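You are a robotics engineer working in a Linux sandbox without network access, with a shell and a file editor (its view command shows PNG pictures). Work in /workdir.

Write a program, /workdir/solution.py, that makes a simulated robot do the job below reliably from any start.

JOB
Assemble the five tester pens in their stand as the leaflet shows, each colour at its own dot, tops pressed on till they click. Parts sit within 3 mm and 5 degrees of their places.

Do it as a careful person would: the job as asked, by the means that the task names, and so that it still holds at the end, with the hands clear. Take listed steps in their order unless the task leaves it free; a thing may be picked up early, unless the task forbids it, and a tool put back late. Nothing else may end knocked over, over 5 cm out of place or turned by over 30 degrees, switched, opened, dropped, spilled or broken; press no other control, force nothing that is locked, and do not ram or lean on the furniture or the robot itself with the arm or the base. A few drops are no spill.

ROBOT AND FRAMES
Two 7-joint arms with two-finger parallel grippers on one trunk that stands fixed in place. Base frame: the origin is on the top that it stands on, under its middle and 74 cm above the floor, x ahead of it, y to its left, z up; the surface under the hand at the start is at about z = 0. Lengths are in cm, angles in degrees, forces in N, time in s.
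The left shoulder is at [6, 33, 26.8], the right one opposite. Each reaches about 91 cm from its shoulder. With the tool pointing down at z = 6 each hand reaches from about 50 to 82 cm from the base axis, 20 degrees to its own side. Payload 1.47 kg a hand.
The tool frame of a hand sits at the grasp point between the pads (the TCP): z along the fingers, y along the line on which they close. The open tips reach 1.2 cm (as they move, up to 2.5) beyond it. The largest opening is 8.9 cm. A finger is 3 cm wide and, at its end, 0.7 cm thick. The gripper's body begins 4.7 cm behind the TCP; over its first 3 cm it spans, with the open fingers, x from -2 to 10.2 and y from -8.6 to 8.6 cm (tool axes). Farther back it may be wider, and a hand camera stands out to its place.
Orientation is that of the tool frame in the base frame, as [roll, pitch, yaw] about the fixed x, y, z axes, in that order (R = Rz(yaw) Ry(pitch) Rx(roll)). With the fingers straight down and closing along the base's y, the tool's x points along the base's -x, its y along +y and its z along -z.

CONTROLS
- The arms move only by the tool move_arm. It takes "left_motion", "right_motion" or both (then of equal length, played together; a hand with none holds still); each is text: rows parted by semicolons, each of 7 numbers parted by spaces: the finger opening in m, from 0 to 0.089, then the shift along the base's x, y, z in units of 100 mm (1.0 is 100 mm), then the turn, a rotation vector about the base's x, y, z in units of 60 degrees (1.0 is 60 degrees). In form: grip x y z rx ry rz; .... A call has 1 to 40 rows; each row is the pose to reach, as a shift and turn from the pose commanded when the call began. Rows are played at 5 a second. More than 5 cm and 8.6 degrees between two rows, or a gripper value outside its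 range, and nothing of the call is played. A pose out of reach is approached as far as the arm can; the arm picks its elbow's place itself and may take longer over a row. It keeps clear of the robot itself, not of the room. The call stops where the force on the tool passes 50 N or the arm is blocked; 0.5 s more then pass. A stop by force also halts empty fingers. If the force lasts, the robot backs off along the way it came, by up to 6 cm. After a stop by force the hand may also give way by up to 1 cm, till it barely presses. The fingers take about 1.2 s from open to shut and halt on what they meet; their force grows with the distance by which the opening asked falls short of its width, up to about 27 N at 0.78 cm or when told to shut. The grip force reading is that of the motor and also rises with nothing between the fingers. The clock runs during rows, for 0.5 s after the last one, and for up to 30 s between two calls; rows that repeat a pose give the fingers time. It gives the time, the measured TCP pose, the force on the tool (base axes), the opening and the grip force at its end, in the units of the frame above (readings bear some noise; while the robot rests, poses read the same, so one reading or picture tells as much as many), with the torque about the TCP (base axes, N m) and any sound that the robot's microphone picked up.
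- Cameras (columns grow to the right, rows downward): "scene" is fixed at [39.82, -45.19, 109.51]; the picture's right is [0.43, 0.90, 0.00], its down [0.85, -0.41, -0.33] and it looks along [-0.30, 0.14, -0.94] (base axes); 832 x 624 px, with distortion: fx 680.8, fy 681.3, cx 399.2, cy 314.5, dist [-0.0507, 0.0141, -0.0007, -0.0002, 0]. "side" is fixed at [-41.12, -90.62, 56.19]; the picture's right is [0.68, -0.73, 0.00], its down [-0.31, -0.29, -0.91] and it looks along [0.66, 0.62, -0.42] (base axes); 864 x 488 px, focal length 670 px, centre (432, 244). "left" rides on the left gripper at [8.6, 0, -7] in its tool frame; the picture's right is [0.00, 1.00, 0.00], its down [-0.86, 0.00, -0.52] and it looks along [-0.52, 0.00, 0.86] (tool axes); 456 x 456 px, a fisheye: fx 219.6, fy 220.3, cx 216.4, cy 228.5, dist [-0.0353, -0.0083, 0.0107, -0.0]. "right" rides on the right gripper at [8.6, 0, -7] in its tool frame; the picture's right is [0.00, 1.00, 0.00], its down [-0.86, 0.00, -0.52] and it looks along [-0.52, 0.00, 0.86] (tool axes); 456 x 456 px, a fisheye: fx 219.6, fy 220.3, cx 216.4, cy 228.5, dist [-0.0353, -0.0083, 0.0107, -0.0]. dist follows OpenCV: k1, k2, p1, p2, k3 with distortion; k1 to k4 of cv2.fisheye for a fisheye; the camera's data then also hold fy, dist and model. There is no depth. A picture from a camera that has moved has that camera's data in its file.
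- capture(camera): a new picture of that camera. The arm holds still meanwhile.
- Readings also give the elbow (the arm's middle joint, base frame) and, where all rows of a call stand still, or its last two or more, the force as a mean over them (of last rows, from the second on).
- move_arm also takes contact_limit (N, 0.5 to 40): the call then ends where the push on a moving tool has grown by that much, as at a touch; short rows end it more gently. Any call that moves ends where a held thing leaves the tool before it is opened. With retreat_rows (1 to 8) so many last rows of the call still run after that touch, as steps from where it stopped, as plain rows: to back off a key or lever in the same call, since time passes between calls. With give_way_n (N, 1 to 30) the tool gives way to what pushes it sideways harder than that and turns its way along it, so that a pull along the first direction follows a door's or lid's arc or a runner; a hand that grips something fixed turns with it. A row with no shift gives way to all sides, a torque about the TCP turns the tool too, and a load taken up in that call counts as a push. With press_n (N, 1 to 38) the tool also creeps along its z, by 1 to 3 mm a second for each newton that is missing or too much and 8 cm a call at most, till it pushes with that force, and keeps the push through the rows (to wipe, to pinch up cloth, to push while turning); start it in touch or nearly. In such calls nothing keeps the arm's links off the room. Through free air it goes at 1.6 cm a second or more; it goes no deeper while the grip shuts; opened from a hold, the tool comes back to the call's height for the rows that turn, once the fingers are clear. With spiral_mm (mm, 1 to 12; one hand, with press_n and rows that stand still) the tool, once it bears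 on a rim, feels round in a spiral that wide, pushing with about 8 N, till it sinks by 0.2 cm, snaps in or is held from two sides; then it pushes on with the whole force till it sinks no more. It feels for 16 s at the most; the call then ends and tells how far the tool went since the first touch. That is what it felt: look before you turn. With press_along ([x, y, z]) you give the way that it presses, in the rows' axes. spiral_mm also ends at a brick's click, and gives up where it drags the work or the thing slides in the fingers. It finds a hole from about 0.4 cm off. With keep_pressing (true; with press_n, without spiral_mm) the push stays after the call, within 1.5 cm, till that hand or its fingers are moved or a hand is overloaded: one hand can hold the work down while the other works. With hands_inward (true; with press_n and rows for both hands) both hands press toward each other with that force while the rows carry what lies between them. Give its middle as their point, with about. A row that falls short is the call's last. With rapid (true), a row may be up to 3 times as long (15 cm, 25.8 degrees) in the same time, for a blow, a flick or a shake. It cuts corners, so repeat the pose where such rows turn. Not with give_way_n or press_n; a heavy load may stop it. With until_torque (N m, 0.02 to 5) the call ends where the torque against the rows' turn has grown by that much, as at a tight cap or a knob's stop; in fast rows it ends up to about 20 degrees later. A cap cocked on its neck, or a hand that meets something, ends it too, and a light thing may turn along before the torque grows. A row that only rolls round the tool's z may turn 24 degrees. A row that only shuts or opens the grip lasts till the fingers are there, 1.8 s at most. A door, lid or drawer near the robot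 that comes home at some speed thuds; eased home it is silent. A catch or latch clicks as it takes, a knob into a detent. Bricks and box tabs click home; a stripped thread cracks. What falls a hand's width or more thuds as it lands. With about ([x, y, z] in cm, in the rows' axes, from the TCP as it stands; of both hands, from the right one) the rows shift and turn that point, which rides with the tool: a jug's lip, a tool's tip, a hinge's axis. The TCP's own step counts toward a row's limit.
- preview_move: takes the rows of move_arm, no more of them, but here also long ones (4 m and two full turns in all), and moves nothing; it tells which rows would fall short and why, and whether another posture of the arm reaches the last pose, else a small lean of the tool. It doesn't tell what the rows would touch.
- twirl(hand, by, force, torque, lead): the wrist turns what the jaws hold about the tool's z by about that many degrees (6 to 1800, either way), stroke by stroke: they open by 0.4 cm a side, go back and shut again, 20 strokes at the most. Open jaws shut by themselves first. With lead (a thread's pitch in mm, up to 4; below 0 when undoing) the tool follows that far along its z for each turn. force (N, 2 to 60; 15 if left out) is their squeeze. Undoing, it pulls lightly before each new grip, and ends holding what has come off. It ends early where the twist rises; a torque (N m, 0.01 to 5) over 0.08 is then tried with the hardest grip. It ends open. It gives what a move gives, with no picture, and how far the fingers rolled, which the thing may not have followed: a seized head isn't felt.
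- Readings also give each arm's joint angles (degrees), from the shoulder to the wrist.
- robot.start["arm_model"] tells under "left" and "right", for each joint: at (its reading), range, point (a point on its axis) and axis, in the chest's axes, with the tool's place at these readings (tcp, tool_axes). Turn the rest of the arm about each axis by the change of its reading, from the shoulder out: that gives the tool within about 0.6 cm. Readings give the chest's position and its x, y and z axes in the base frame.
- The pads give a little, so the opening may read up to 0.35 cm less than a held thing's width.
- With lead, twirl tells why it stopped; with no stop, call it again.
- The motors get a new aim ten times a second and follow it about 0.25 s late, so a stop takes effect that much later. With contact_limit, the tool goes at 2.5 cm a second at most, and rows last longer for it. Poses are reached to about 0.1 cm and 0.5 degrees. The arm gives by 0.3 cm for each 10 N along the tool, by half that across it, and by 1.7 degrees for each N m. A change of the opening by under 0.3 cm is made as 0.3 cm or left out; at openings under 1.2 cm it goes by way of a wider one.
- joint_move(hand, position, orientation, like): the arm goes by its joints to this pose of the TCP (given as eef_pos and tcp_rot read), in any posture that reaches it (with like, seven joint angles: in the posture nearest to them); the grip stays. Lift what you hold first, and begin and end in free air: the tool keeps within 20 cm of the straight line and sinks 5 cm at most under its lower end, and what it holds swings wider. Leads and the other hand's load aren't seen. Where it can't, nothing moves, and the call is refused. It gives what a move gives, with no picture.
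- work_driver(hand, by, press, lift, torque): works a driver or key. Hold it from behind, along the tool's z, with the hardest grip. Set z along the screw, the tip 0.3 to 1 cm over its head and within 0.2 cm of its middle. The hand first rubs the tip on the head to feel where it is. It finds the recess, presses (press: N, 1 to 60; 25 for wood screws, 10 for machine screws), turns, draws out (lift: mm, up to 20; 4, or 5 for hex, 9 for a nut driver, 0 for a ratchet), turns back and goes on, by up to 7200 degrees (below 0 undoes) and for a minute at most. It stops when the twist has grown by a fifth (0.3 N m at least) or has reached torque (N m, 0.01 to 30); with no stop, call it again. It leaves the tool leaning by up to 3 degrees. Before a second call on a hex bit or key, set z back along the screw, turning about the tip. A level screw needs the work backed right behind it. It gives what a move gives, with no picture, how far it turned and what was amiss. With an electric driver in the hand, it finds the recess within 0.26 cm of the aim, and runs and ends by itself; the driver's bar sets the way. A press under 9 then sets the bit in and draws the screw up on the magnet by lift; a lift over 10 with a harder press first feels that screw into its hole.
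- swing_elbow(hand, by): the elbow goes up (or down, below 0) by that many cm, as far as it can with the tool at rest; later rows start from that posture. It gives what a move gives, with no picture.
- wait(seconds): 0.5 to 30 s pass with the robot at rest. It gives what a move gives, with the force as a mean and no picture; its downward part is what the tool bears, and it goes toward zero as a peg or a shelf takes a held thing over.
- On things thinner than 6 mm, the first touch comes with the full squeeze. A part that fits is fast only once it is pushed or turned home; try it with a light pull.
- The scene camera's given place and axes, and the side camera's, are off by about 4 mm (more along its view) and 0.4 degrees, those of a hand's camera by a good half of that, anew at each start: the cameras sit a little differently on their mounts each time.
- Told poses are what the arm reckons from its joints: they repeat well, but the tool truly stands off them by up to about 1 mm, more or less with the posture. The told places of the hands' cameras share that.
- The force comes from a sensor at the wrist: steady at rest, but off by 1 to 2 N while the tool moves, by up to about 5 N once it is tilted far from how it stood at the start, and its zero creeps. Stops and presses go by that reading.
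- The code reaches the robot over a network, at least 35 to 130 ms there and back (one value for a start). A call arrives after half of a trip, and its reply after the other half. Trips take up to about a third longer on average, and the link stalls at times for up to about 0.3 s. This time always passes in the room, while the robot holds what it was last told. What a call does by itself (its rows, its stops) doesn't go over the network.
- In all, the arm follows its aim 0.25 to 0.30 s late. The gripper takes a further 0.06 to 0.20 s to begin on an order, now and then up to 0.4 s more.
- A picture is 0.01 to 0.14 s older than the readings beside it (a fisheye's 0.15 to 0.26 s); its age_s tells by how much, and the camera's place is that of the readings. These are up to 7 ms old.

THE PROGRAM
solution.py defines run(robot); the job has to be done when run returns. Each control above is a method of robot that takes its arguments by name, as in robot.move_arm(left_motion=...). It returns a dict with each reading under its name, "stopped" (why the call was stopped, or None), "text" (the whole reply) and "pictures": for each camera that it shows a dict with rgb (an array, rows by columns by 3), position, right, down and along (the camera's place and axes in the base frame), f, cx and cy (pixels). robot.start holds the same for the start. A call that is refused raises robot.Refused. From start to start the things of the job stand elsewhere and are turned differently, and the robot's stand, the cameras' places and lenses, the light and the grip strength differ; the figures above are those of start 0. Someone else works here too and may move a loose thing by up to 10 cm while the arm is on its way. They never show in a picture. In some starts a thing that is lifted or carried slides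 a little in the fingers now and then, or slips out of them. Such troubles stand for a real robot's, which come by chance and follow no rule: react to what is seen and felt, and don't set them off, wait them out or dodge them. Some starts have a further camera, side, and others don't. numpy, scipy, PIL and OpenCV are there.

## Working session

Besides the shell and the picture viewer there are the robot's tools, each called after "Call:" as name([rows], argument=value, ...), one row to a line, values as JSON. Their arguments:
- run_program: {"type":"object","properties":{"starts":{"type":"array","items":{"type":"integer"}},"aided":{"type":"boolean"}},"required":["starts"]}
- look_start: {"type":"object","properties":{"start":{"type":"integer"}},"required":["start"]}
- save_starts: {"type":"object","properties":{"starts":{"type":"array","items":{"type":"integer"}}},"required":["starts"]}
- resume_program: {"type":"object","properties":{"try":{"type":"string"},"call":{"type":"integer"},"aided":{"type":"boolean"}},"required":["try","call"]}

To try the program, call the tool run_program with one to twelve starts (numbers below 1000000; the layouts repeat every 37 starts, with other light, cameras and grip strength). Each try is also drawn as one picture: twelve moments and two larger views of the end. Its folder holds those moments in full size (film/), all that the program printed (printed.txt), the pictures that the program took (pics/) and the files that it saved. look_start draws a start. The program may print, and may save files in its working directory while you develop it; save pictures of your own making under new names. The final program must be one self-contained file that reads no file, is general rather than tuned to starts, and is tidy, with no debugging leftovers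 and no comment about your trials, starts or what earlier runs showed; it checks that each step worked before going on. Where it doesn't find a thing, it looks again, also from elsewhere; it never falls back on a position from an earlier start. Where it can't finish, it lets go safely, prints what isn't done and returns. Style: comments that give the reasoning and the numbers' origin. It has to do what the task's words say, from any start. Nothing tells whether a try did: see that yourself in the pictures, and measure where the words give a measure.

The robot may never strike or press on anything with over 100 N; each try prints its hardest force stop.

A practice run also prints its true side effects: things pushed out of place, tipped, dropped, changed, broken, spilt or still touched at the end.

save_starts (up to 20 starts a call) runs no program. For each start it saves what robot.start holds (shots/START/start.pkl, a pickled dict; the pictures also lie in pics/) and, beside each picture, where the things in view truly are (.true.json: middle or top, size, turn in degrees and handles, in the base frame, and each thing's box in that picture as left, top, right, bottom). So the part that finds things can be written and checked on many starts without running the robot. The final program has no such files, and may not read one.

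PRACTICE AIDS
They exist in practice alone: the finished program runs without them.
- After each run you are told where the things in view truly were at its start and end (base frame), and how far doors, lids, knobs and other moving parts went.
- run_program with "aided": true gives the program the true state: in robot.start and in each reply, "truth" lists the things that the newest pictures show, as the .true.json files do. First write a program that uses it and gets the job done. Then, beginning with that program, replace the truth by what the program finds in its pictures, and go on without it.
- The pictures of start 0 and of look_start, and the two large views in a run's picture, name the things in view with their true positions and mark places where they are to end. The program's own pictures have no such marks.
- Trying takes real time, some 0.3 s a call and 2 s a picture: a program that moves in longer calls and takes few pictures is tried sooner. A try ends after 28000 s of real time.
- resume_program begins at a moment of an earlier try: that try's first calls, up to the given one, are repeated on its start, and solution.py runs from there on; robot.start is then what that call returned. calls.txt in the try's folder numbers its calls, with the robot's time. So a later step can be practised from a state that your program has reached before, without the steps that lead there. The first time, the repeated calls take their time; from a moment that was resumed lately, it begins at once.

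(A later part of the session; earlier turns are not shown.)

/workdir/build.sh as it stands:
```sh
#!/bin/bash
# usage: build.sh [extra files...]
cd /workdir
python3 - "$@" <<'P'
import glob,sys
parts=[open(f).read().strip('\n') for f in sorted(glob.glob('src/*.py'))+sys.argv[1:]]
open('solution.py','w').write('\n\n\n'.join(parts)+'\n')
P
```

```bash
cd /workdir; export OMP_NUM_THREADS=1; (timeout 560 python t14.py 0 > a.txt &  timeout 560 python t14.py 1 > b.txt; wait); sort -n a.txt b.txt | cut -c1-200
```

```text
0 red:L1.9/3>4 blu:Le3.5/7>4 [SLIDE gre r 5,0 c3.9] [sweep bla r 0,-6 c4.1] bla:Le3.2/8>4 ora:L7.3/12>2 gre:Le<4.9/10>5  29s
1 red:L4.9/7>2 blu:L0.8/2>3  13s
2 red:Le<1.1/5>5 blu:L<4.8/8>4 [SLIDE bla r 0,5 c1.8] [sweep bla l 0,6 c2.0] bla:L<4.8/7>4  13s
3 gre:Le<1.1/4>4 red:L2.8/4>3 blu:L3.2/6>3 bla:L2.7/4>2  24s
4 red:S<0.8/7 gre:Le1.7/4>3 blu:Le<1.7/4>2  14s
5 ora:Le4.9/8>3 gre:L<2.7/6>4 red:Le1.3/3>4 blu:Le5.4/7>2 bla:L1.7/5>3  25s
6 red:Le<1.2/4>3 blu:L4.3/6>2 bla:Le1.1/3>4  25s
7 [SLIDE ora l 5,0 c4.6] [sweep ora l 0,-6 c7.9] [sweep ora r 0,-6 c8.8] ora:Le5.4/8>4 [sweep red r 0,-4 c5.5] red:L0.3/2>6 blu:Le2.4/5>6  26s
8 red:S0.5/8 bla:L<3.9/8>14 [SLIDE ora l 5,0 c3.2] ora:L<5.3/9>4  11s
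9 ora:L1.8/6>4 red:L0.3/2>5 blu:Le1.6/7>4  19s
10 red:L<1.6/5>5 blu:L<1.1/4>5  12s
11 red:S2.0/9 blu:L0.7/2>3 bla:L2.2/6>1  14s
12 bla:L<2.8/6>5 [SLIDE ora l 5,0 c1.9] ora:L<4.5/8>4 [sweep red r 0,-5 c2.4] red:L3.5/5>4 blu:L0.9/3>4  29s
13 red:L<1.9/5>3 blu:L<4.3/6>2 ora:L<3.2/6>2 bla:L4.8/6>2  34s
14 bla:L1.7/3>2 [sweep red l -0,-6 c3.0] red:S<0.3/3 blu:Le<2.6/5>2  17s
15 gre:L<2.4/7>4 red:L3.7/5>3 bla:L5.2/7>2 blu:L3.9/5>3  22s
16 red:Le<1.1/5>5 [SLIDE blu l 5,0 c1.5] blu:Le<1.9/5>5  16s
17 red:S0.3/4 blu:Le2.4/6>4 ora:L3.1/8>3 [SLIDE gre r 5,0 c3.8] gre:Le<3.5/8>6  14s
18 red:Le1.1/3>4 blu:Le5.0/7>2 bla:L2.5/5>1  20s
19 red:L2.3/5>5 blu:Le1.3/4>4 [SLIDE bla l 5,0 c4.7] [sweep bla r 0,-6 c7.1] bla:Le4.8/7>3  17s
20 [sweep red r -0,-6 c2.8] red:L1.2/2>3 blu:Le0.9/2>3  23s
21 red:S0.5/4 gre:L<0.5/4>9 [sweep blu l -0,-6 c2.5] blu:L0.6/4>5  23s
22 red:Le0.6/3>5 blu:L<3.0/5>3 bla:Le<1.9/4>3  22s
23 red:L<1.2/5>4 blu:L<2.9/6>4 bla:Le<0.8/3>4  16s
24 bla:L<4.5/7>5 [sweep red l -0,-3 c3.2] red:L<0.5/3>4 blu:L<2.7/6>5  23s
25 ora:L2.8/6>3 red:L3.2/6>4 [sweep bla r -0,-6 c5.5] [sweep bla r -0,-5 c3.1] bla:L0.3/1>4  20s
26 red:S0.5/3 ora:L3.1/5>3  10s
27 red:S0.4/4 bla:Le2.0/5>3  8s
28 [SLIDE gre r 0,5 c1.7] [sweep gre l 0,6 c3.6] gre:Le<1.0/4>11 [sweep red l -0,-6 c1.9] red:L<1.4/5>7 blu:Le<0.7/5>27 blu:Le3.0/4>6  55s
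29 ora:Le1.9/4>4 red:L<3.6/6>2 blu:Le<2.2/5>2 bla:L2.2/4>3  22s
30 ora:Le5.7/9>3 red:L0.3/2>4 [sweep blu r -0,-6 c4.8] blu:L1.9/4>3 bla:L2.8/4>3  22s
31 red:Le<0.6/4>7 blu:L<1.5/4>5  16s
32 [SLIDE red l 5,0 c1.5] red:Le<4.4/9>5 [sweep blu r 0,-6 c2.6] [sweep blu r 0,-5 c3.3] blu:L1.3/4>8 bla:L<1.2/5>4  22s
33 red:S0.3/5 [SLIDE ora r 5,0 c2.7] gre:L4.3/9>3 [sweep ora r 0,-6 c4.3] [sweep ora r 0,-6 c3.5] ora:L4.6/8>3 [sweep blu r 0,-6 c2.3] [sweep blu r 0,-2 c1.9] bla:L1.4/3>2 blu:S0.6/5  25s
34 red:Le0.7/3>4 blu:L3.3/8>4  15s
35 ora:Le<1.9/4>4 red:Le<2.8/6>6 bla:L<0.3/3>4  20s
36 red:S1.7/5 ora:Le4.5/8>3 blu:Le3.3/5>4 bla:Le2.7/5>2  12s
```

```bash
cd /workdir; ./build.sh dbg.py
```

```text
(no output)
```

Call:
run_program(starts=[407,409,414,415,419,423,424,426,432,435,439,440], aided=true)

```text
start 407: the program ran to its end; ended at 1345 s after 785 calls; force stops 0; side effects: none; picture: runs/065_start407/film.png
truly, at the start (base frame, cm): black pen barrel middle [21.9, 7.4, 2.7], turned -90.0 degrees; bare black refill middle [25.5, -36.4, 6.6], turned -90.0 degrees; blue pen barrel middle [21.9, 20.0, 2.7], turned -90.0 degrees; bare blue refill middle [25.5, -48.8, 6.6], turned -90.0 degrees; red pen barrel middle [21.9, 11.6, 2.7], turned -90.0 degrees; bare red refill middle [25.5, -40.4, 6.6], turned -90.0 degrees; green pen barrel middle [21.9, 3.2, 2.7], turned -90.0 degrees; bare green refill middle [25.5, -32.2, 6.6], turned -90.0 degrees; orange pen barrel middle [21.9, 15.8, 2.7], turned -90.0 degrees; bare orange refill middle [25.5, -44.7, 6.6], turned -90.0 degrees; black pen top middle [22.9, -38.9, 1.5], turned 17.0 degrees; blue pen top middle [22.9, -48.0, 1.5], turned -16.0 degrees; red pen top middle [26.1, -54.4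, 0.8], turned -112.0 degrees; green pen top middle [18.4, -26.7, 1.5], turned 93.0 degrees; orange pen top middle [21.0, -28.6, 1.5], turned 160.0 degrees; sign post middle [9.8, -86.7, 7.0], turned -90.0 degrees
truly, at the end (base frame, cm): black pen barrel middle [23.3, -6.1, 7.4], turned 132.0 degrees; bare black refill middle [23.3, -6.1, 6.9], turned -14.0 degrees; blue pen barrel middle [23.7, -10.3, 7.4], turned 115.0 degrees; bare blue refill middle [23.7, -10.3, 6.9], turned -53.0 degrees; red pen barrel middle [23.8, -14.6, 7.4], turned 128.0 degrees; bare red refill middle [23.8, -14.6, 6.9], turned -55.0 degrees; green pen barrel middle [24.0, -18.8, 7.4], turned 127.0 degrees; bare green refill middle [24.0, -18.7, 6.9], turned -65.0 degrees; orange pen barrel middle [24.3, -23.0, 7.4], turned 125.0 degrees; bare orange refill middle [24.3, -23.0, 6.9], turned -44.0 degrees; black pen top middle [23.3, -6.1, 14.3], turned 123.0 degrees; blue pen top middle [23.7, -10.3, 14.3], turned 132.0 degrees; red pen top middle [23.8, -14.6, 14.3], turned -152.0 degrees; green pen top middle [24.0, -18.8, 14.3], turned -92.0 degrees; orange pen top middle [24.3, -22.9, 14.3], turned -131.0 degrees
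#440 push r [  5.  24. -90. -40.] [4.6 0. ] f 15 c3.8 gone 4.4
  #464 other posture [ 64. -76. -44. 149.  99.  23. -98.] [ 32. -53. -34. 151. 107.  56. -89.]
  #476 review stand [ 23.06 -14.49   5.94] 3.4 board [ 24.04 -14.45   0.92] 3.2
  #558 other posture [ 13. -67. -19. 154.  27.   9. -81.] [   4.  -64.  -12.  151.   53.   15. -100.]
#646 take top orange r [ 8. 32.] c8.7/13 op 2.2 [-0.03 -0.03 -0.07] tilt 90
  #670 other posture [  35. -106.  -47.  151.   70.  -39.   -6.] [ -6. -57. -49. 148. 109.  20. -15.]
#682 take top green l [ 8. 10.] c4.5/9 op 4.4 [ 0.02 -0.06 -0.07] tilt 90
END missing [] n 785 cpu 128

start 409: the program ran to its end; ended at 1129 s after 655 calls; force stops 0; side effects: none; picture: runs/065_start409/film.png
truly, at the start (base frame, cm): black pen barrel middle [21.9, 27.4, 2.7], turned -90.0 degrees; bare black refill middle [25.5, -16.3, 6.6], turned -90.0 degrees; blue pen barrel middle [21.9, 40.0, 2.7], turned -90.0 degrees; bare blue refill middle [25.5, -28.8, 6.6], turned -90.0 degrees; red pen barrel middle [21.9, 31.6, 2.7], turned -90.0 degrees; bare red refill middle [25.5, -20.4, 6.6], turned -90.0 degrees; green pen barrel middle [21.9, 23.2, 2.7], turned -90.0 degrees; bare green refill middle [25.5, -12.1, 6.6], turned -90.0 degrees; orange pen barrel middle [21.9, 35.8, 2.7], turned -90.0 degrees; bare orange refill middle [25.5, -24.6, 6.6], turned -90.0 degrees; black pen top middle [14.5, -22.5, 1.5], turned -143.0 degrees; blue pen top middle [22.4, -24.1, 1.5], turned -42.0 degrees; red pen top middle [20.2, -30.8, 1.5], turned -5.0 degrees; green pen top middle [17.6, -12.1, 3.5], turned -90.0 degrees; orange pen top middle [17.6, -16.3, 3.5], turned -90.0 degrees; tester pen leaflet middle [44.4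, 4.3, 13.3], turned -94.0 degrees
truly, at the end (base frame, cm): black pen barrel middle [21.3, 17.3, 7.4], turned 113.0 degrees; bare black refill middle [21.3, 17.3, 6.9], turned -124.0 degrees; blue pen barrel middle [21.4, 13.2, 7.4], turned 126.0 degrees; bare blue refill middle [21.4, 13.2, 6.9], turned -88.0 degrees; red pen barrel middle [21.4, 8.8, 7.4], turned 113.0 degrees; bare red refill middle [21.4, 8.8, 6.9], turned -101.0 degrees; green pen barrel middle [21.5, 4.8, 7.4], turned 158.0 degrees; bare green refill middle [21.4, 4.8, 6.9], turned -93.0 degrees; orange pen barrel middle [21.5, 0.5, 7.4], turned 111.0 degrees; bare orange refill middle [21.5, 0.6, 6.9], turned -58.0 degrees; black pen top middle [21.3, 17.3, 14.3], turned -164.0 degrees; blue pen top middle [21.4, 13.2, 14.3], turned 105.0 degrees; red pen top middle [21.4, 8.8, 14.3], turned 84.0 degrees; green pen top middle [21.5, 4.8, 14.3], turned -77.0 degrees; orange pen top middle [21.5, 0.5, 14.3], turned 160.0 degrees
#538 push r [  8.5  14.  -90.  -18. ] [0.  4.6] f 15 c1.9 gone 4.3
  #571 review stand [20.57  8.92  5.96] 0.7 board [21.55  9.03  0.98] 0.6
#608 push l [  8.5   0.  -90.    0.1] [-0.06  6.4 ] f 4 c2.1 gone 6.4
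END missing [] n 655 cpu 76

start 414: the program ran to its end; ended at 1286 s after 727 calls; force stops 0; side effects: none; picture: runs/065_start414/film.png
truly, at the start (base frame, cm): black pen barrel middle [21.9, 12.4, 2.7], turned -90.0 degrees; bare black refill middle [25.5, -31.3, 6.6], turned -90.0 degrees; blue pen barrel middle [21.9, 25.0, 2.7], turned -90.0 degrees; bare blue refill middle [25.5, -43.8, 6.6], turned -90.0 degrees; red pen barrel middle [21.9, 16.6, 2.7], turned -90.0 degrees; bare red refill middle [25.5, -35.4, 6.6], turned -90.0 degrees; green pen barrel middle [21.9, 8.2, 2.7], turned -90.0 degrees; bare green refill middle [25.5, -27.1, 6.6], turned -90.0 degrees; orange pen barrel middle [21.9, 20.8, 2.7], turned -90.0 degrees; bare orange refill middle [25.5, -39.6, 6.6], turned -90.0 degrees; black pen top middle [17.6, -35.5, 3.5], turned -90.0 degrees; blue pen top middle [22.8, -41.2, 1.5], turned -15.0 degrees; red pen top middle [22.3, -45.1, 1.5], turned -5.0 degrees; green pen top middle [17.6, -27.1, 3.5], turned -90.0 degrees; orange pen top middle [15.0, -32.1, 1.5], turned -4.0 degrees; sign post middle [9.8, -81.7, 7.0], turned -90.0 degrees
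truly, at the end (base frame, cm): black pen barrel middle [23.2, -1.1, 7.4], turned 115.0 degrees; bare black refill middle [23.2, -1.1, 6.9], turned -28.0 degrees; blue pen barrel middle [23.5, -5.3, 7.4], turned 130.0 degrees; bare blue refill middle [23.5, -5.3, 6.9], turned -84.0 degrees; red pen barrel middle [23.7, -9.5, 7.4], turned 118.0 degrees; bare red refill middle [23.7, -9.5, 6.9], turned -28.0 degrees; green pen barrel middle [23.8, -13.8, 7.4], turned 160.0 degrees; bare green refill middle [23.9, -13.8, 6.9], turned -103.0 degrees; orange pen barrel middle [24.1, -17.9, 7.4], turned 114.0 degrees; bare orange refill middle [24.2, -17.9, 6.9], turned -32.0 degrees; black pen top middle [23.2, -1.1, 14.3], turned -156.0 degrees; blue pen top middle [23.5, -5.3, 14.3], turned 139.0 degrees; red pen top middle [23.7, -9.5, 14.3], turned 130.0 degrees; green pen top middle [23.8, -13.8, 14.3], turned -87.0 degrees; orange pen top middle [24.1, -17.9, 14.3], turned 132.0 degrees
#432 push l [ 5. 24. 90. 32.] [4.6  0.01] f 15 c5.4 gone 4.1
  #465 review stand [22.86 -9.55  5.93] 3.2 board [23.88 -9.49  0.94] 2.9
  #697 seat top black 3 [-0.01  0.18  0.05] true [ 0.    0.02 -0.03]
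  #697 straighten top black
  #724 seat top black 3 [0.01 0.16 0.06] true [ 0.    0.02 -0.03]
END missing [] n 727 cpu 100

start 415: the program ran to its end; ended at 1299 s after 769 calls; force stops 0; side effects: none; picture: runs/065_start415/film.png
truly, at the start (base frame, cm): black pen barrel middle [21.9, 17.4, 2.7], turned -90.0 degrees; bare black refill middle [25.5, -26.4, 6.6], turned -90.0 degrees; blue pen barrel middle [21.9, 30.0, 2.7], turned -90.0 degrees; bare blue refill middle [25.5, -38.8, 6.6], turned -90.0 degrees; red pen barrel middle [21.9, 21.6, 2.7], turned -90.0 degrees; bare red refill middle [25.5, -30.4, 6.6], turned -90.0 degrees; green pen barrel middle [21.9, 13.2, 2.7], turned -90.0 degrees; bare green refill middle [25.5, -22.2, 6.6], turned -90.0 degrees; orange pen barrel middle [21.9, 25.8, 2.7], turned -90.0 degrees; bare orange refill middle [25.5, -34.7, 6.6], turned -90.0 degrees; black pen top middle [20.7, -30.4, 1.5], turned 37.0 degrees; blue pen top middle [17.6, -34.7, 3.5], turned -90.0 degrees; red pen top middle [20.6, -48.0, 0.6], turned 118.0 degrees; green pen top middle [17.6, -22.1, 3.5], turned -90.0 degrees; orange pen top middle [14.4, -25.6, 1.5], turned -33.0 degrees; tester pen leaflet middle [47.9, -0.1, 13.3], turned -89.0 degrees
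truly, at the end (base frame, cm): black pen barrel middle [23.2, 3.8, 7.4], turned 130.0 degrees; bare black refill middle [23.3, 3.8, 6.9], turned -83.0 degrees; blue pen barrel middle [23.5, -0.5, 7.4], turned 160.0 degrees; bare blue refill middle [23.5, -0.5, 6.9], turned -30.0 degrees; red pen barrel middle [23.7, -4.6, 7.4], turned 117.0 degrees; bare red refill middle [23.8, -4.6, 6.9], turned -57.0 degrees; green pen barrel middle [23.9, -8.8, 7.4], turned 115.0 degrees; bare green refill middle [23.9, -8.8, 6.9], turned -91.0 degrees; orange pen barrel middle [24.1, -12.9, 7.4], turned 121.0 degrees; bare orange refill middle [24.1, -12.9, 6.9], turned -47.0 degrees; black pen top middle [23.2, 3.8, 14.3], turned 50.0 degrees; blue pen top middle [23.5, -0.5, 14.3], turned -123.0 degrees; red pen top middle [23.7, -4.6, 14.3], turned 53.0 degrees; green pen top middle [23.9, -8.8, 14.3], turned -84.0 degrees; orange pen top middle [24.1, -12.9, 14.3], turned -45.0 degrees
  #479 GLANCE black top [-0.19  0.08  0.  ] [ 0.24 -0.17 -0.09] tilt 90
Setback: the fingers met something on their way down
  #482 move l [20.75, -30.16, 4.95] F [0.1, 0.1, 0.9] w 4.05 ['stopped in row 4 (left hand
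  #496 GLANCE black top [-0.14  0.16  0.  ] [ 0.26 -0.18 -0.09] tilt 90
#532 push l [  5.  24.  90. -25.] [ 4.6  -0.01] f 15 c3.6 gone 4.2
  #569 WRONG top black [-0.09 -0.22  0.31] tilt 66
  #569 review stand [22.88 -4.68  5.96] 2.7 board [23.88 -4.66  0.94] 2.9
  #608 LEANS green top [ 0.42  0.04 -0.06] tilt 2
#680 take top black r [ 0.  -0.1] c0.3/1 op 2.0 [-0.04 -0.07  0.31] tilt 66
  #686 GLANCE black top [0.   0.17 0.  ] [-0.04 -0.24  0.31] tilt 66
  #743 seat top green 3 [0.4  0.05 0.04] true [ 0.42  0.04 -0.06]
  #743 straighten top green
  #761 straight green top [ 0.02  0.04 -0.06] tilt 0
END missing [] n 769 cpu 101

start 419: the program ran to its end; ended at 1118 s after 625 calls; force stops 0; side effects: none; picture: runs/065_start419/film.png
truly, at the start (base frame, cm): black pen barrel middle [26.9, 12.4, 2.7], turned -90.0 degrees; bare black refill middle [30.5, -31.4, 6.6], turned -90.0 degrees; blue pen barrel middle [26.9, 25.0, 2.7], turned -90.0 degrees; bare blue refill middle [30.5, -43.8, 6.6], turned -90.0 degrees; red pen barrel middle [26.9, 16.6, 2.7], turned -90.0 degrees; bare red refill middle [30.5, -35.4, 6.6], turned -90.0 degrees; green pen barrel middle [26.9, 8.2, 2.7], turned -90.0 degrees; bare green refill middle [30.5, -27.2, 6.6], turned -90.0 degrees; orange pen barrel middle [26.9, 20.8, 2.7], turned -90.0 degrees; bare orange refill middle [30.5, -39.7, 6.6], turned -90.0 degrees; black pen top middle [25.6, -33.8, 1.5], turned -29.0 degrees; blue pen top middle [27.1, -41.7, 1.5], turned 133.0 degrees; red pen top middle [27.6, -44.1, 1.5], turned 146.0 degrees; green pen top middle [22.6, -27.1, 3.5], turned -90.0 degrees; orange pen top middle [19.4, -32.0, 1.5], turned -36.0 degrees; tester pen leaflet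 middle [50.7, -21.5, 13.3], turned -90.0 degrees
truly, at the end (base frame, cm): black pen barrel middle [26.5, -1.0, 7.4], turned -157.0 degrees; bare black refill middle [26.5, -1.1, 6.9], turned -56.0 degrees; blue pen barrel middle [26.6, -5.3, 7.4], turned -158.0 degrees; bare blue refill middle [26.6, -5.3, 6.9], turned -124.0 degrees; red pen barrel middle [26.6, -9.5, 7.4], turned -158.0 degrees; bare red refill middle [26.6, -9.5, 6.9], turned -40.0 degrees; green pen barrel middle [26.5, -13.7, 7.4], turned -113.0 degrees; bare green refill middle [26.5, -13.7, 6.9], turned -96.0 degrees; orange pen barrel middle [26.7, -17.9, 7.4], turned 113.0 degrees; bare orange refill middle [26.7, -17.9, 6.9], turned -56.0 degrees; black pen top middle [26.5, -1.0, 14.3], turned 25.0 degrees; blue pen top middle [26.6, -5.3, 14.3], turned -159.0 degrees; red pen top middle [26.7, -9.4, 14.3], turned 70.0 degrees; green pen top middle [26.5, -13.7, 14.3], turned -55.0 degrees; orange pen top middle [26.7, -17.9, 14.3], turned -82.0 degrees
  #104 GLANCE red barrel [-0.11  0.12  0.  ] [ 0.3  -0.12 -0.09] tilt 90
  #112 HELD off red barrel [-0.35 -0.1   0.06] tilt 1
  #132 HELD off blue barrel [-0.35 -0.05  0.05] tilt 1
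  #149 GLANCE black barrel [-0.1   0.09  0.  ] [ 0.32 -0.16 -0.09] tilt 90
  #157 HELD off black barrel [-0.39 -0.03 -0.03] tilt 1
  #306 HELD off red refill [ 0.21 -0.16  0.22] tilt 1
#511 push r [ 8.5  0.  90.   0.1] [-0.  -5.4] f 4 c3.6 gone 5.4
#525 push r [  5.5   0.  -90.   -0.1] [-0.  -2.4] f 4 c1.8 gone 2.4
  #543 GLANCE red top [-0.31 -0.    0.  ] [ 0.26 -0.09 -0.12] tilt 90
END missing [] n 625 cpu 86

start 423: the program ran to its end; ended at 1038 s after 609 calls; force stops 0; side effects: none; picture: runs/065_start423/film.png
truly, at the start (base frame, cm): black pen barrel middle [21.9, 27.4, 2.7], turned -90.0 degrees; bare black refill middle [25.5, -16.4, 6.6], turned -90.0 degrees; blue pen barrel middle [21.9, 40.0, 2.7], turned -90.0 degrees; bare blue refill middle [25.5, -28.8, 6.6], turned -90.0 degrees; red pen barrel middle [21.9, 31.6, 2.7], turned -90.0 degrees; bare red refill middle [25.5, -20.4, 6.6], turned -90.0 degrees; green pen barrel middle [21.9, 23.2, 2.7], turned -90.0 degrees; bare green refill middle [25.5, -12.2, 6.6], turned -90.0 degrees; orange pen barrel middle [21.9, 35.8, 2.7], turned -90.0 degrees; bare orange refill middle [25.5, -24.7, 6.6], turned -90.0 degrees; black pen top middle [17.6, -20.5, 3.5], turned -90.0 degrees; blue pen top middle [14.5, -25.1, 1.5], turned 3.0 degrees; red pen top middle [20.2, -31.4, 1.5], turned -56.0 degrees; green pen top middle [17.6, -12.1, 3.5], turned -90.0 degrees; orange pen top middle [17.6, -16.3, 3.5], turned -90.0 degrees; tester pen leaflet middle [45.9, 6.0, 13.3], turned -84.0 degrees
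truly, at the end (base frame, cm): black pen barrel middle [23.1, 13.9, 7.4], turned 136.0 degrees; bare black refill middle [23.1, 13.9, 6.9], turned -95.0 degrees; blue pen barrel middle [23.3, 9.7, 7.4], turned 132.0 degrees; bare blue refill middle [23.3, 9.7, 6.9], turned -59.0 degrees; red pen barrel middle [23.5, 5.5, 7.4], turned 115.0 degrees; bare red refill middle [23.5, 5.4, 6.9], turned -76.0 degrees; green pen barrel middle [23.7, 1.3, 7.4], turned 112.0 degrees; bare green refill middle [23.7, 1.3, 6.9], turned -79.0 degrees; orange pen barrel middle [23.9, -2.9, 7.4], turned 120.0 degrees; bare orange refill middle [23.9, -2.9, 6.9], turned -91.0 degrees; black pen top middle [23.1, 13.9, 14.3], turned -62.0 degrees; blue pen top middle [23.4, 9.6, 14.3], turned -104.0 degrees; red pen top middle [23.5, 5.5, 14.3], turned 164.0 degrees; green pen top middle [23.7, 1.3, 14.3], turned -75.0 degrees; orange pen top middle [23.9, -2.9, 14.3], turned -75.0 degrees
  #110 REFUSED left 
  #129 REFUSED left 
#468 push l [  5.  24.  90. -10.] [ 4.6  -0.01] f 15 c1.5 gone 3.9
  #502 review stand [22.82  5.36  5.92] 2.4 board [23.8   5.42  0.91] 2.7
  #584 seat top blue 3 [ 0.14 -0.06  0.07] true [ 0.06  0.01 -0.02]
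  #584 straighten top blue
END missing [] n 609 cpu 79

start 424: the program ran to its end; ended at 1294 s after 744 calls; force stops 0; side effects: none; picture: runs/065_start424/film.png
truly, at the start (base frame, cm): black pen barrel middle [21.9, 7.4, 2.7], turned -90.0 degrees; bare black refill middle [25.5, -36.4, 6.6], turned -90.0 degrees; blue pen barrel middle [21.9, 20.0, 2.7], turned -90.0 degrees; bare blue refill middle [25.5, -48.8, 6.6], turned -90.0 degrees; red pen barrel middle [21.9, 11.6, 2.7], turned -90.0 degrees; bare red refill middle [25.5, -40.4, 6.6], turned -90.0 degrees; green pen barrel middle [21.9, 3.2, 2.7], turned -90.0 degrees; bare green refill middle [25.5, -32.2, 6.6], turned -90.0 degrees; orange pen barrel middle [21.9, 15.8, 2.7], turned -90.0 degrees; bare orange refill middle [25.5, -44.7, 6.6], turned -90.0 degrees; black pen top middle [17.6, -40.5, 3.5], turned -90.0 degrees; blue pen top middle [21.0, -42.5, 1.5], turned -2.0 degrees; red pen top middle [15.5, -56.0, 0.6], turned -129.0 degrees; green pen top middle [14.9, -31.6, 1.5], turned -2.0 degrees; orange pen top middle [21.5, -37.9, 1.5], turned -46.0 degrees; tester pen leaflet middle [45.1, -7.2, 13.3], turned -95.0 degrees
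truly, at the end (base frame, cm): black pen barrel middle [23.4, -6.0, 7.4], turned 117.0 degrees; bare black refill middle [23.4, -6.0, 6.9], turned -75.0 degrees; blue pen barrel middle [23.5, -10.3, 7.4], turned 123.0 degrees; bare blue refill middle [23.5, -10.3, 6.9], turned -34.0 degrees; red pen barrel middle [23.8, -14.6, 7.4], turned 117.0 degrees; bare red refill middle [23.8, -14.6, 6.9], turned -65.0 degrees; green pen barrel middle [24.0, -18.7, 7.4], turned 113.0 degrees; bare green refill middle [24.0, -18.7, 6.9], turned -69.0 degrees; orange pen barrel middle [24.2, -22.9, 7.4], turned 173.0 degrees; bare orange refill middle [24.3, -22.9, 6.9], turned -40.0 degrees; black pen top middle [23.4, -6.0, 14.3], turned -96.0 degrees; blue pen top middle [23.5, -10.3, 14.3], turned -159.0 degrees; red pen top middle [23.8, -14.6, 14.3], turned 83.0 degrees; green pen top middle [24.0, -18.7, 14.3], turned -174.0 degrees; orange pen top middle [24.2, -22.9, 14.3], turned -164.0 degrees
  #497 other posture [  1. -81. -53. 162. -17.  -2. -43.] [ -56.  -52.  -13.  154.   96.   49. -118.]
#546 push r [  5.  24. -90. -40.] [4.6 0. ] f 15 c4.3 gone 4.4
  #579 review stand [ 23.01 -14.47   5.9 ] 3.4 board [ 24.02 -14.44   0.93] 3.2
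END missing [] n 744 cpu 125

start 426: the program ran to its end; ended at 1161 s after 672 calls; force stops 0; side effects: none; picture: runs/065_start426/film.png
truly, at the start (base frame, cm): black pen barrel middle [21.9, 12.4, 2.7], turned -90.0 degrees; bare black refill middle [25.5, -31.4, 6.6], turned -90.0 degrees; blue pen barrel middle [21.9, 25.0, 2.7], turned -90.0 degrees; bare blue refill middle [25.5, -43.8, 6.6], turned -90.0 degrees; red pen barrel middle [21.9, 16.6, 2.7], turned -90.0 degrees; bare red refill middle [25.5, -35.4, 6.6], turned -90.0 degrees; green pen barrel middle [21.9, 8.2, 2.7], turned -90.0 degrees; bare green refill middle [25.5, -27.2, 6.6], turned -90.0 degrees; orange pen barrel middle [21.9, 20.8, 2.7], turned -90.0 degrees; bare orange refill middle [25.5, -39.7, 6.6], turned -90.0 degrees; black pen top middle [14.8, -38.0, 1.5], turned -13.0 degrees; blue pen top middle [15.3, -46.4, 1.5], turned 39.0 degrees; red pen top middle [23.7, -49.7, 0.6], turned -120.0 degrees; green pen top middle [17.6, -27.1, 3.5], turned -90.0 degrees; orange pen top middle [17.6, -31.3, 3.5], turned -90.0 degrees; sign post middle [9.8, -81.7, 7.0], turned -90.0 degrees
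truly, at the end (base frame, cm): black pen barrel middle [23.1, -1.2, 7.4], turned 159.0 degrees; bare black refill middle [23.1, -1.2, 6.9], turned -78.0 degrees; blue pen barrel middle [23.4, -5.4, 7.4], turned 122.0 degrees; bare blue refill middle [23.4, -5.4, 6.9], turned -47.0 degrees; red pen barrel middle [23.5, -9.6, 7.4], turned 115.0 degrees; bare red refill middle [23.5, -9.6, 6.9], turned -66.0 degrees; green pen barrel middle [23.7, -13.7, 7.4], turned 115.0 degrees; bare green refill middle [23.7, -13.7, 6.9], turned -77.0 degrees; orange pen barrel middle [23.9, -18.0, 7.4], turned 111.0 degrees; bare orange refill middle [23.9, -18.0, 6.9], turned -57.0 degrees; black pen top middle [23.1, -1.2, 14.3], turned 40.0 degrees; blue pen top middle [23.4, -5.4, 14.3], turned 86.0 degrees; red pen top middle [23.5, -9.6, 14.3], turned 49.0 degrees; green pen top middle [23.7, -13.7, 14.3], turned -87.0 degrees; orange pen top middle [23.9, -18.0, 14.3], turned -113.0 degrees
  #486 other posture [ -4. -69. -60. 129.  16.  22. -56.] [-34. -32. -52. 123.  74.  52. -91.]
#521 push l [  5.  24.  90. -40.] [4.6  0.01] f 15 c4.8 gone 3.7
  #556 review stand [22.8  -9.61  5.96] 2.7 board [23.76 -9.55  0.91] 2.6
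#590 push l [ 5. 24. 90. 18.] [ 0.3  -6.39] f 4 c5.9 gone 6.4
END missing [] n 672 cpu 104

start 432: the program ran to its end; ended at 1030 s after 617 calls; force stops 0; side effects: none; picture: runs/065_start432/film.png
truly, at the start (base frame, cm): black pen barrel middle [21.9, 2.4, 2.7], turned -90.0 degrees; bare black refill middle [25.5, -41.3, 6.6], turned -90.0 degrees; blue pen barrel middle [21.9, 15.0, 2.7], turned -90.0 degrees; bare blue refill middle [25.5, -53.8, 6.6], turned -90.0 degrees; red pen barrel middle [21.9, 6.6, 2.7], turned -90.0 degrees; bare red refill middle [25.5, -45.4, 6.6], turned -90.0 degrees; green pen barrel middle [21.9, -1.8, 2.7], turned -90.0 degrees; bare green refill middle [25.5, -37.1, 6.6], turned -90.0 degrees; orange pen barrel middle [21.9, 10.8, 2.7], turned -90.0 degrees; bare orange refill middle [25.5, -49.6, 6.6], turned -90.0 degrees; black pen top middle [23.0, -48.0, 1.5], turned 31.0 degrees; blue pen top middle [17.6, -49.7, 3.5], turned -90.0 degrees; red pen top middle [22.5, -51.5, 1.5], turned 123.0 degrees; green pen top middle [17.6, -37.1, 3.5], turned -90.0 degrees; orange pen top middle [21.2, -43.0, 1.5], turned 42.0 degrees; tester pen leaflet middle [47.1, -23.5, 13.3], turned -95.0 degrees
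truly, at the end (base frame, cm): black pen barrel middle [21.6, -11.0, 7.4], turned 122.0 degrees; bare black refill middle [21.6, -11.0, 6.9], turned -36.0 degrees; blue pen barrel middle [21.5, -15.2, 7.4], turned 112.0 degrees; bare blue refill middle [21.5, -15.2, 6.9], turned -58.0 degrees; red pen barrel middle [21.5, -19.4, 7.4], turned 113.0 degrees; bare red refill middle [21.6, -19.4, 6.9], turned -55.0 degrees; green pen barrel middle [21.6, -23.6, 7.4], turned 111.0 degrees; bare green refill middle [21.5, -23.6, 6.9], turned -75.0 degrees; orange pen barrel middle [21.7, -28.0, 7.4], turned 115.0 degrees; bare orange refill middle [21.7, -28.0, 6.9], turned 36.0 degrees; black pen top middle [21.6, -11.0, 14.3], turned 24.0 degrees; blue pen top middle [21.5, -15.2, 14.3], turned -44.0 degrees; red pen top middle [21.5, -19.4, 14.3], turned -174.0 degrees; green pen top middle [21.6, -23.6, 14.3], turned -91.0 degrees; orange pen top middle [21.7, -28.0, 14.3], turned -106.0 degrees
#492 push r [  8.5   0.  -90.   -0.1] [ 0.  -6.4] f 4 c4.4 gone 6.4
#509 push r [ 5.5  0.  90.   0.1] [ 0.  -5.4] f 4 c2.2 gone 5.4
END missing [] n 617 cpu 81

start 435: the program ran to its end; ended at 1699 s after 950 calls; force stops 0; side effects: none; picture: runs/065_start435/film.png
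truly, at the start (base frame, cm): black pen barrel middle [21.9, 17.4, 2.7], turned -90.0 degrees; bare black refill middle [25.5, -26.4, 6.6], turned -90.0 degrees; blue pen barrel middle [21.9, 30.0, 2.7], turned -90.0 degrees; bare blue refill middle [25.5, -38.8, 6.6], turned -90.0 degrees; red pen barrel middle [21.9, 21.6, 2.7], turned -90.0 degrees; bare red refill middle [25.5, -30.4, 6.6], turned -90.0 degrees; green pen barrel middle [21.9, 13.2, 2.7], turned -90.0 degrees; bare green refill middle [25.5, -22.2, 6.6], turned -90.0 degrees; orange pen barrel middle [21.9, 25.8, 2.7], turned -90.0 degrees; bare orange refill middle [25.5, -34.7, 6.6], turned -90.0 degrees; black pen top middle [17.6, -30.5, 3.5], turned -90.0 degrees; blue pen top middle [21.2, -32.1, 1.5], turned -5.0 degrees; red pen top middle [20.8, -35.3, 1.5], turned 15.0 degrees; green pen top middle [14.7, -23.1, 1.5], turned -31.0 degrees; orange pen top middle [17.6, -26.3, 3.5], turned -90.0 degrees; tester pen leaflet middle [44.3, -2.4, 13.3], turned -96.0 degrees
truly, at the end (base frame, cm): black pen barrel middle [21.4, 7.0, 7.4], turned 126.0 degrees; bare black refill middle [21.3, 7.0, 6.9], turned -88.0 degrees; blue pen barrel middle [21.5, 2.7, 7.4], turned 133.0 degrees; bare blue refill middle [21.5, 2.7, 6.9], turned -36.0 degrees; red pen barrel middle [21.5, -1.4, 7.4], turned 113.0 degrees; bare red refill middle [21.5, -1.5, 6.9], turned -101.0 degrees; green pen barrel middle [21.6, -5.6, 7.4], turned 114.0 degrees; bare green refill middle [21.6, -5.6, 6.9], turned -100.0 degrees; orange pen barrel middle [21.6, -9.9, 7.4], turned 113.0 degrees; bare orange refill middle [21.6, -9.9, 6.9], turned -56.0 degrees; black pen top middle [21.4, 7.0, 14.3], turned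 -138.0 degrees; blue pen top middle [21.5, 2.7, 14.3], turned -50.0 degrees; red pen top middle [21.5, -1.4, 14.3], turned 49.0 degrees; green pen top middle [21.6, -5.6, 14.3], turned -101.0 degrees; orange pen top middle [21.6, -9.9, 14.3], turned -80.0 degrees
#447 push r [  5.  24. -90. -10.] [0.01 4.6 ] f 15 c1.7 gone 4.1
  #477 review stand [20.64 -1.51  5.92] 0.9 board [21.59 -1.34  0.94] 0.7
#549 push l [ 8.5  0.  90.   0.1] [-0.07  5.9 ] f 4 c3.6 gone 5.9
Setback: no hand gets to the place for the part that it holds
  #563 move l [13.96, -15.24, 11.53] F [0.3, 0.2, -0.4] w 1.23 []
Setback: no hand gets to the place for the part that it holds
#623 push l [  8.5  14.  -90.   -0.1] [ 0.08 -6.4 ] f 4 c1.9 gone 6.4
#642 push l [  5.   24.  -90.   -0.1] [ 0.05 -4.4 ] f 4 c2.3 gone 4.4
#656 push l [ 5.  24.  90.   0.1] [ 0.03 -2.4 ] f 4 c4.9 gone 2.5
  #747 move l [20.03, -40.0, 11.73] F [0.1, -0.5, 0.3] w 0.24 ['stopped in row 5 (left hand): the held thing left the tool; the commanded pose is now the measured one']
Setback: the red top slipped from the fingers
  #748 move l [19.99, -40.03, 11.89] F [0.3, -0.5, 0.4] w 0.0 []
  #749 search top red
Setback: no free way for the left arm
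  #800 join l [-1.45, 17.6, 8.06] F [0.2, -0.9, 0.3] w 4.56 []
Setback: the fingers closed to 0.0 cm on the red top
  #829 move r [7.62, 13.83, 2.71] F [0.9, -0.2, -0.1] w 2.67 []
  #904 other posture [  77.  -59.  -33.  112. -117.   14.   -2.] [  9. -34. -15. 116. -62. -35. -16.]
END missing [] n 950 cpu 188

start 439: the program ran to its end; ended at 1229 s after 724 calls; force stops 0; side effects: none; picture: runs/065_start439/film.png
truly, at the start (base frame, cm): black pen barrel middle [21.9, 27.4, 2.7], turned -90.0 degrees; bare black refill middle [25.5, -16.3, 6.6], turned -90.0 degrees; blue pen barrel middle [21.9, 40.0, 2.7], turned -90.0 degrees; bare blue refill middle [25.5, -28.8, 6.6], turned -90.0 degrees; red pen barrel middle [21.9, 31.6, 2.7], turned -90.0 degrees; bare red refill middle [25.5, -20.4, 6.6], turned -90.0 degrees; green pen barrel middle [21.9, 23.2, 2.7], turned -90.0 degrees; bare green refill middle [25.5, -12.1, 6.6], turned -90.0 degrees; orange pen barrel middle [21.9, 35.8, 2.7], turned -90.0 degrees; bare orange refill middle [25.5, -24.6, 6.6], turned -90.0 degrees; black pen top middle [21.5, -20.1, 1.5], turned -45.0 degrees; blue pen top middle [22.2, -23.1, 1.5], turned -38.0 degrees; red pen top middle [15.0, -25.0, 1.5], turned -15.0 degrees; green pen top middle [17.6, -12.1, 3.5], turned -90.0 degrees; orange pen top middle [17.6, -16.3, 3.5], turned -90.0 degrees; tester pen leaflet middle [49.4, 2.8, 13.3], turned -91.0 degrees
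truly, at the end (base frame, cm): black pen barrel middle [23.2, 13.9, 7.4], turned 123.0 degrees; bare black refill middle [23.2, 13.9, 6.9], turned -103.0 degrees; blue pen barrel middle [23.3, 9.6, 7.4], turned 118.0 degrees; bare blue refill middle [23.3, 9.6, 6.9], turned -73.0 degrees; red pen barrel middle [23.6, 5.5, 7.4], turned 117.0 degrees; bare red refill middle [23.6, 5.5, 6.9], turned -74.0 degrees; green pen barrel middle [23.9, 1.2, 7.4], turned 124.0 degrees; bare green refill middle [23.9, 1.2, 6.9], turned -89.0 degrees; orange pen barrel middle [24.0, -3.0, 7.4], turned 119.0 degrees; bare orange refill middle [24.0, -3.0, 6.9], turned -27.0 degrees; black pen top middle [23.2, 13.9, 14.3], turned -170.0 degrees; blue pen top middle [23.3, 9.6, 14.3], turned 119.0 degrees; red pen top middle [23.6, 5.5, 14.3], turned 157.0 degrees; green pen top middle [23.9, 1.2, 14.3], turned -75.0 degrees; orange pen top middle [24.0, -3.0, 14.3], turned 170.0 degrees
  #159 HELD off black barrel [-0.31 -0.   -0.17] tilt 1
#434 push l [  5.  24.  90. -10.] [4.6 0. ] f 15 c1.4 gone 4.0
  #466 review stand [22.81  5.32  5.88] 2.8 board [23.78  5.38  0.88] 2.7
#577 push l [  8.5  14.  -90.    0.1] [ 0.3  -6.39] f 4 c1.7 gone 6.4
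#592 push l [  8.5  14.  -90.  -10. ] [ 0.3  -6.39] f 4 c1.9 gone 6.4
END missing [] n 724 cpu 100

start 440: the program ran to its end; ended at 1336 s after 784 calls; force stops 0; side effects: none; picture: runs/065_start440/film.png
truly, at the start (base frame, cm): black pen barrel middle [21.9, 2.4, 2.7], turned -90.0 degrees; bare black refill middle [25.5, -41.3, 6.6], turned -90.0 degrees; blue pen barrel middle [21.9, 15.0, 2.7], turned -90.0 degrees; bare blue refill middle [25.5, -53.8, 6.6], turned -90.0 degrees; red pen barrel middle [21.9, 6.6, 2.7], turned -90.0 degrees; bare red refill middle [25.5, -45.4, 6.6], turned -90.0 degrees; green pen barrel middle [21.9, -1.8, 2.7], turned -90.0 degrees; bare green refill middle [25.5, -37.1, 6.6], turned -90.0 degrees; orange pen barrel middle [21.9, 10.8, 2.7], turned -90.0 degrees; bare orange refill middle [25.5, -49.6, 6.6], turned -90.0 degrees; black pen top middle [21.0, -49.6, 1.5], turned 26.0 degrees; blue pen top middle [22.9, -51.1, 1.5], turned -2.0 degrees; red pen top middle [23.6, -61.8, 0.6], turned -107.0 degrees; green pen top middle [18.0, -33.3, 1.5], turned 46.0 degrees; orange pen top middle [14.6, -41.0, 1.5], turned -30.0 degrees; tester pen leaflet middle [45.5, -11.8, 13.3], turned -93.0 degrees
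truly, at the end (base frame, cm): black pen barrel middle [23.4, -11.0, 7.4], turned 116.0 degrees; bare black refill middle [23.4, -11.0, 6.9], turned -31.0 degrees; blue pen barrel middle [23.6, -15.4, 7.4], turned 160.0 degrees; bare blue refill middle [23.6, -15.3, 6.9], turned -99.0 degrees; red pen barrel middle [23.9, -19.4, 7.4], turned 118.0 degrees; bare red refill middle [23.9, -19.5, 6.9], turned -22.0 degrees; green pen barrel middle [24.1, -23.6, 7.4], turned 159.0 degrees; bare green refill middle [24.1, -23.7, 6.9], turned -32.0 degrees; orange pen barrel middle [24.3, -28.0, 7.4], turned 113.0 degrees; bare orange refill middle [24.3, -28.0, 6.9], turned -33.0 degrees; black pen top middle [23.4, -11.0, 14.3], turned 97.0 degrees; blue pen top middle [23.6, -15.4, 14.3], turned 102.0 degrees; red pen top middle [23.9, -19.4, 14.3], turned -65.0 degrees; green pen top middle [24.1, -23.6, 14.3], turned -77.0 degrees; orange pen top middle [24.3, -28.0, 14.3], turned 75.0 degrees
  #413 feel ('top', 'red') 0.04* 0.70*
#427 push r [  5.  24. -90. -32.] [4.6  0.01] f 15 c3.0 gone 4.4
  #459 review stand [ 23.12 -19.5    5.92] 3.3 board [ 24.14 -19.46   0.91] 3.2
  #588 NO SNAP ('top', 'green') 0.60*
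  #602 push_home top green
  #612 straighten top green
#636 push r [  8.5   0.   90.  -25. ] [ 0.36 -6.39] f 4 c4.1 gone 6.4
#673 push r [ 8.5  0.  90.  -0.1] [ 0.36 -6.39] f 4 c3.5 gone 4.2
END missing [] n 784 cpu 97
```

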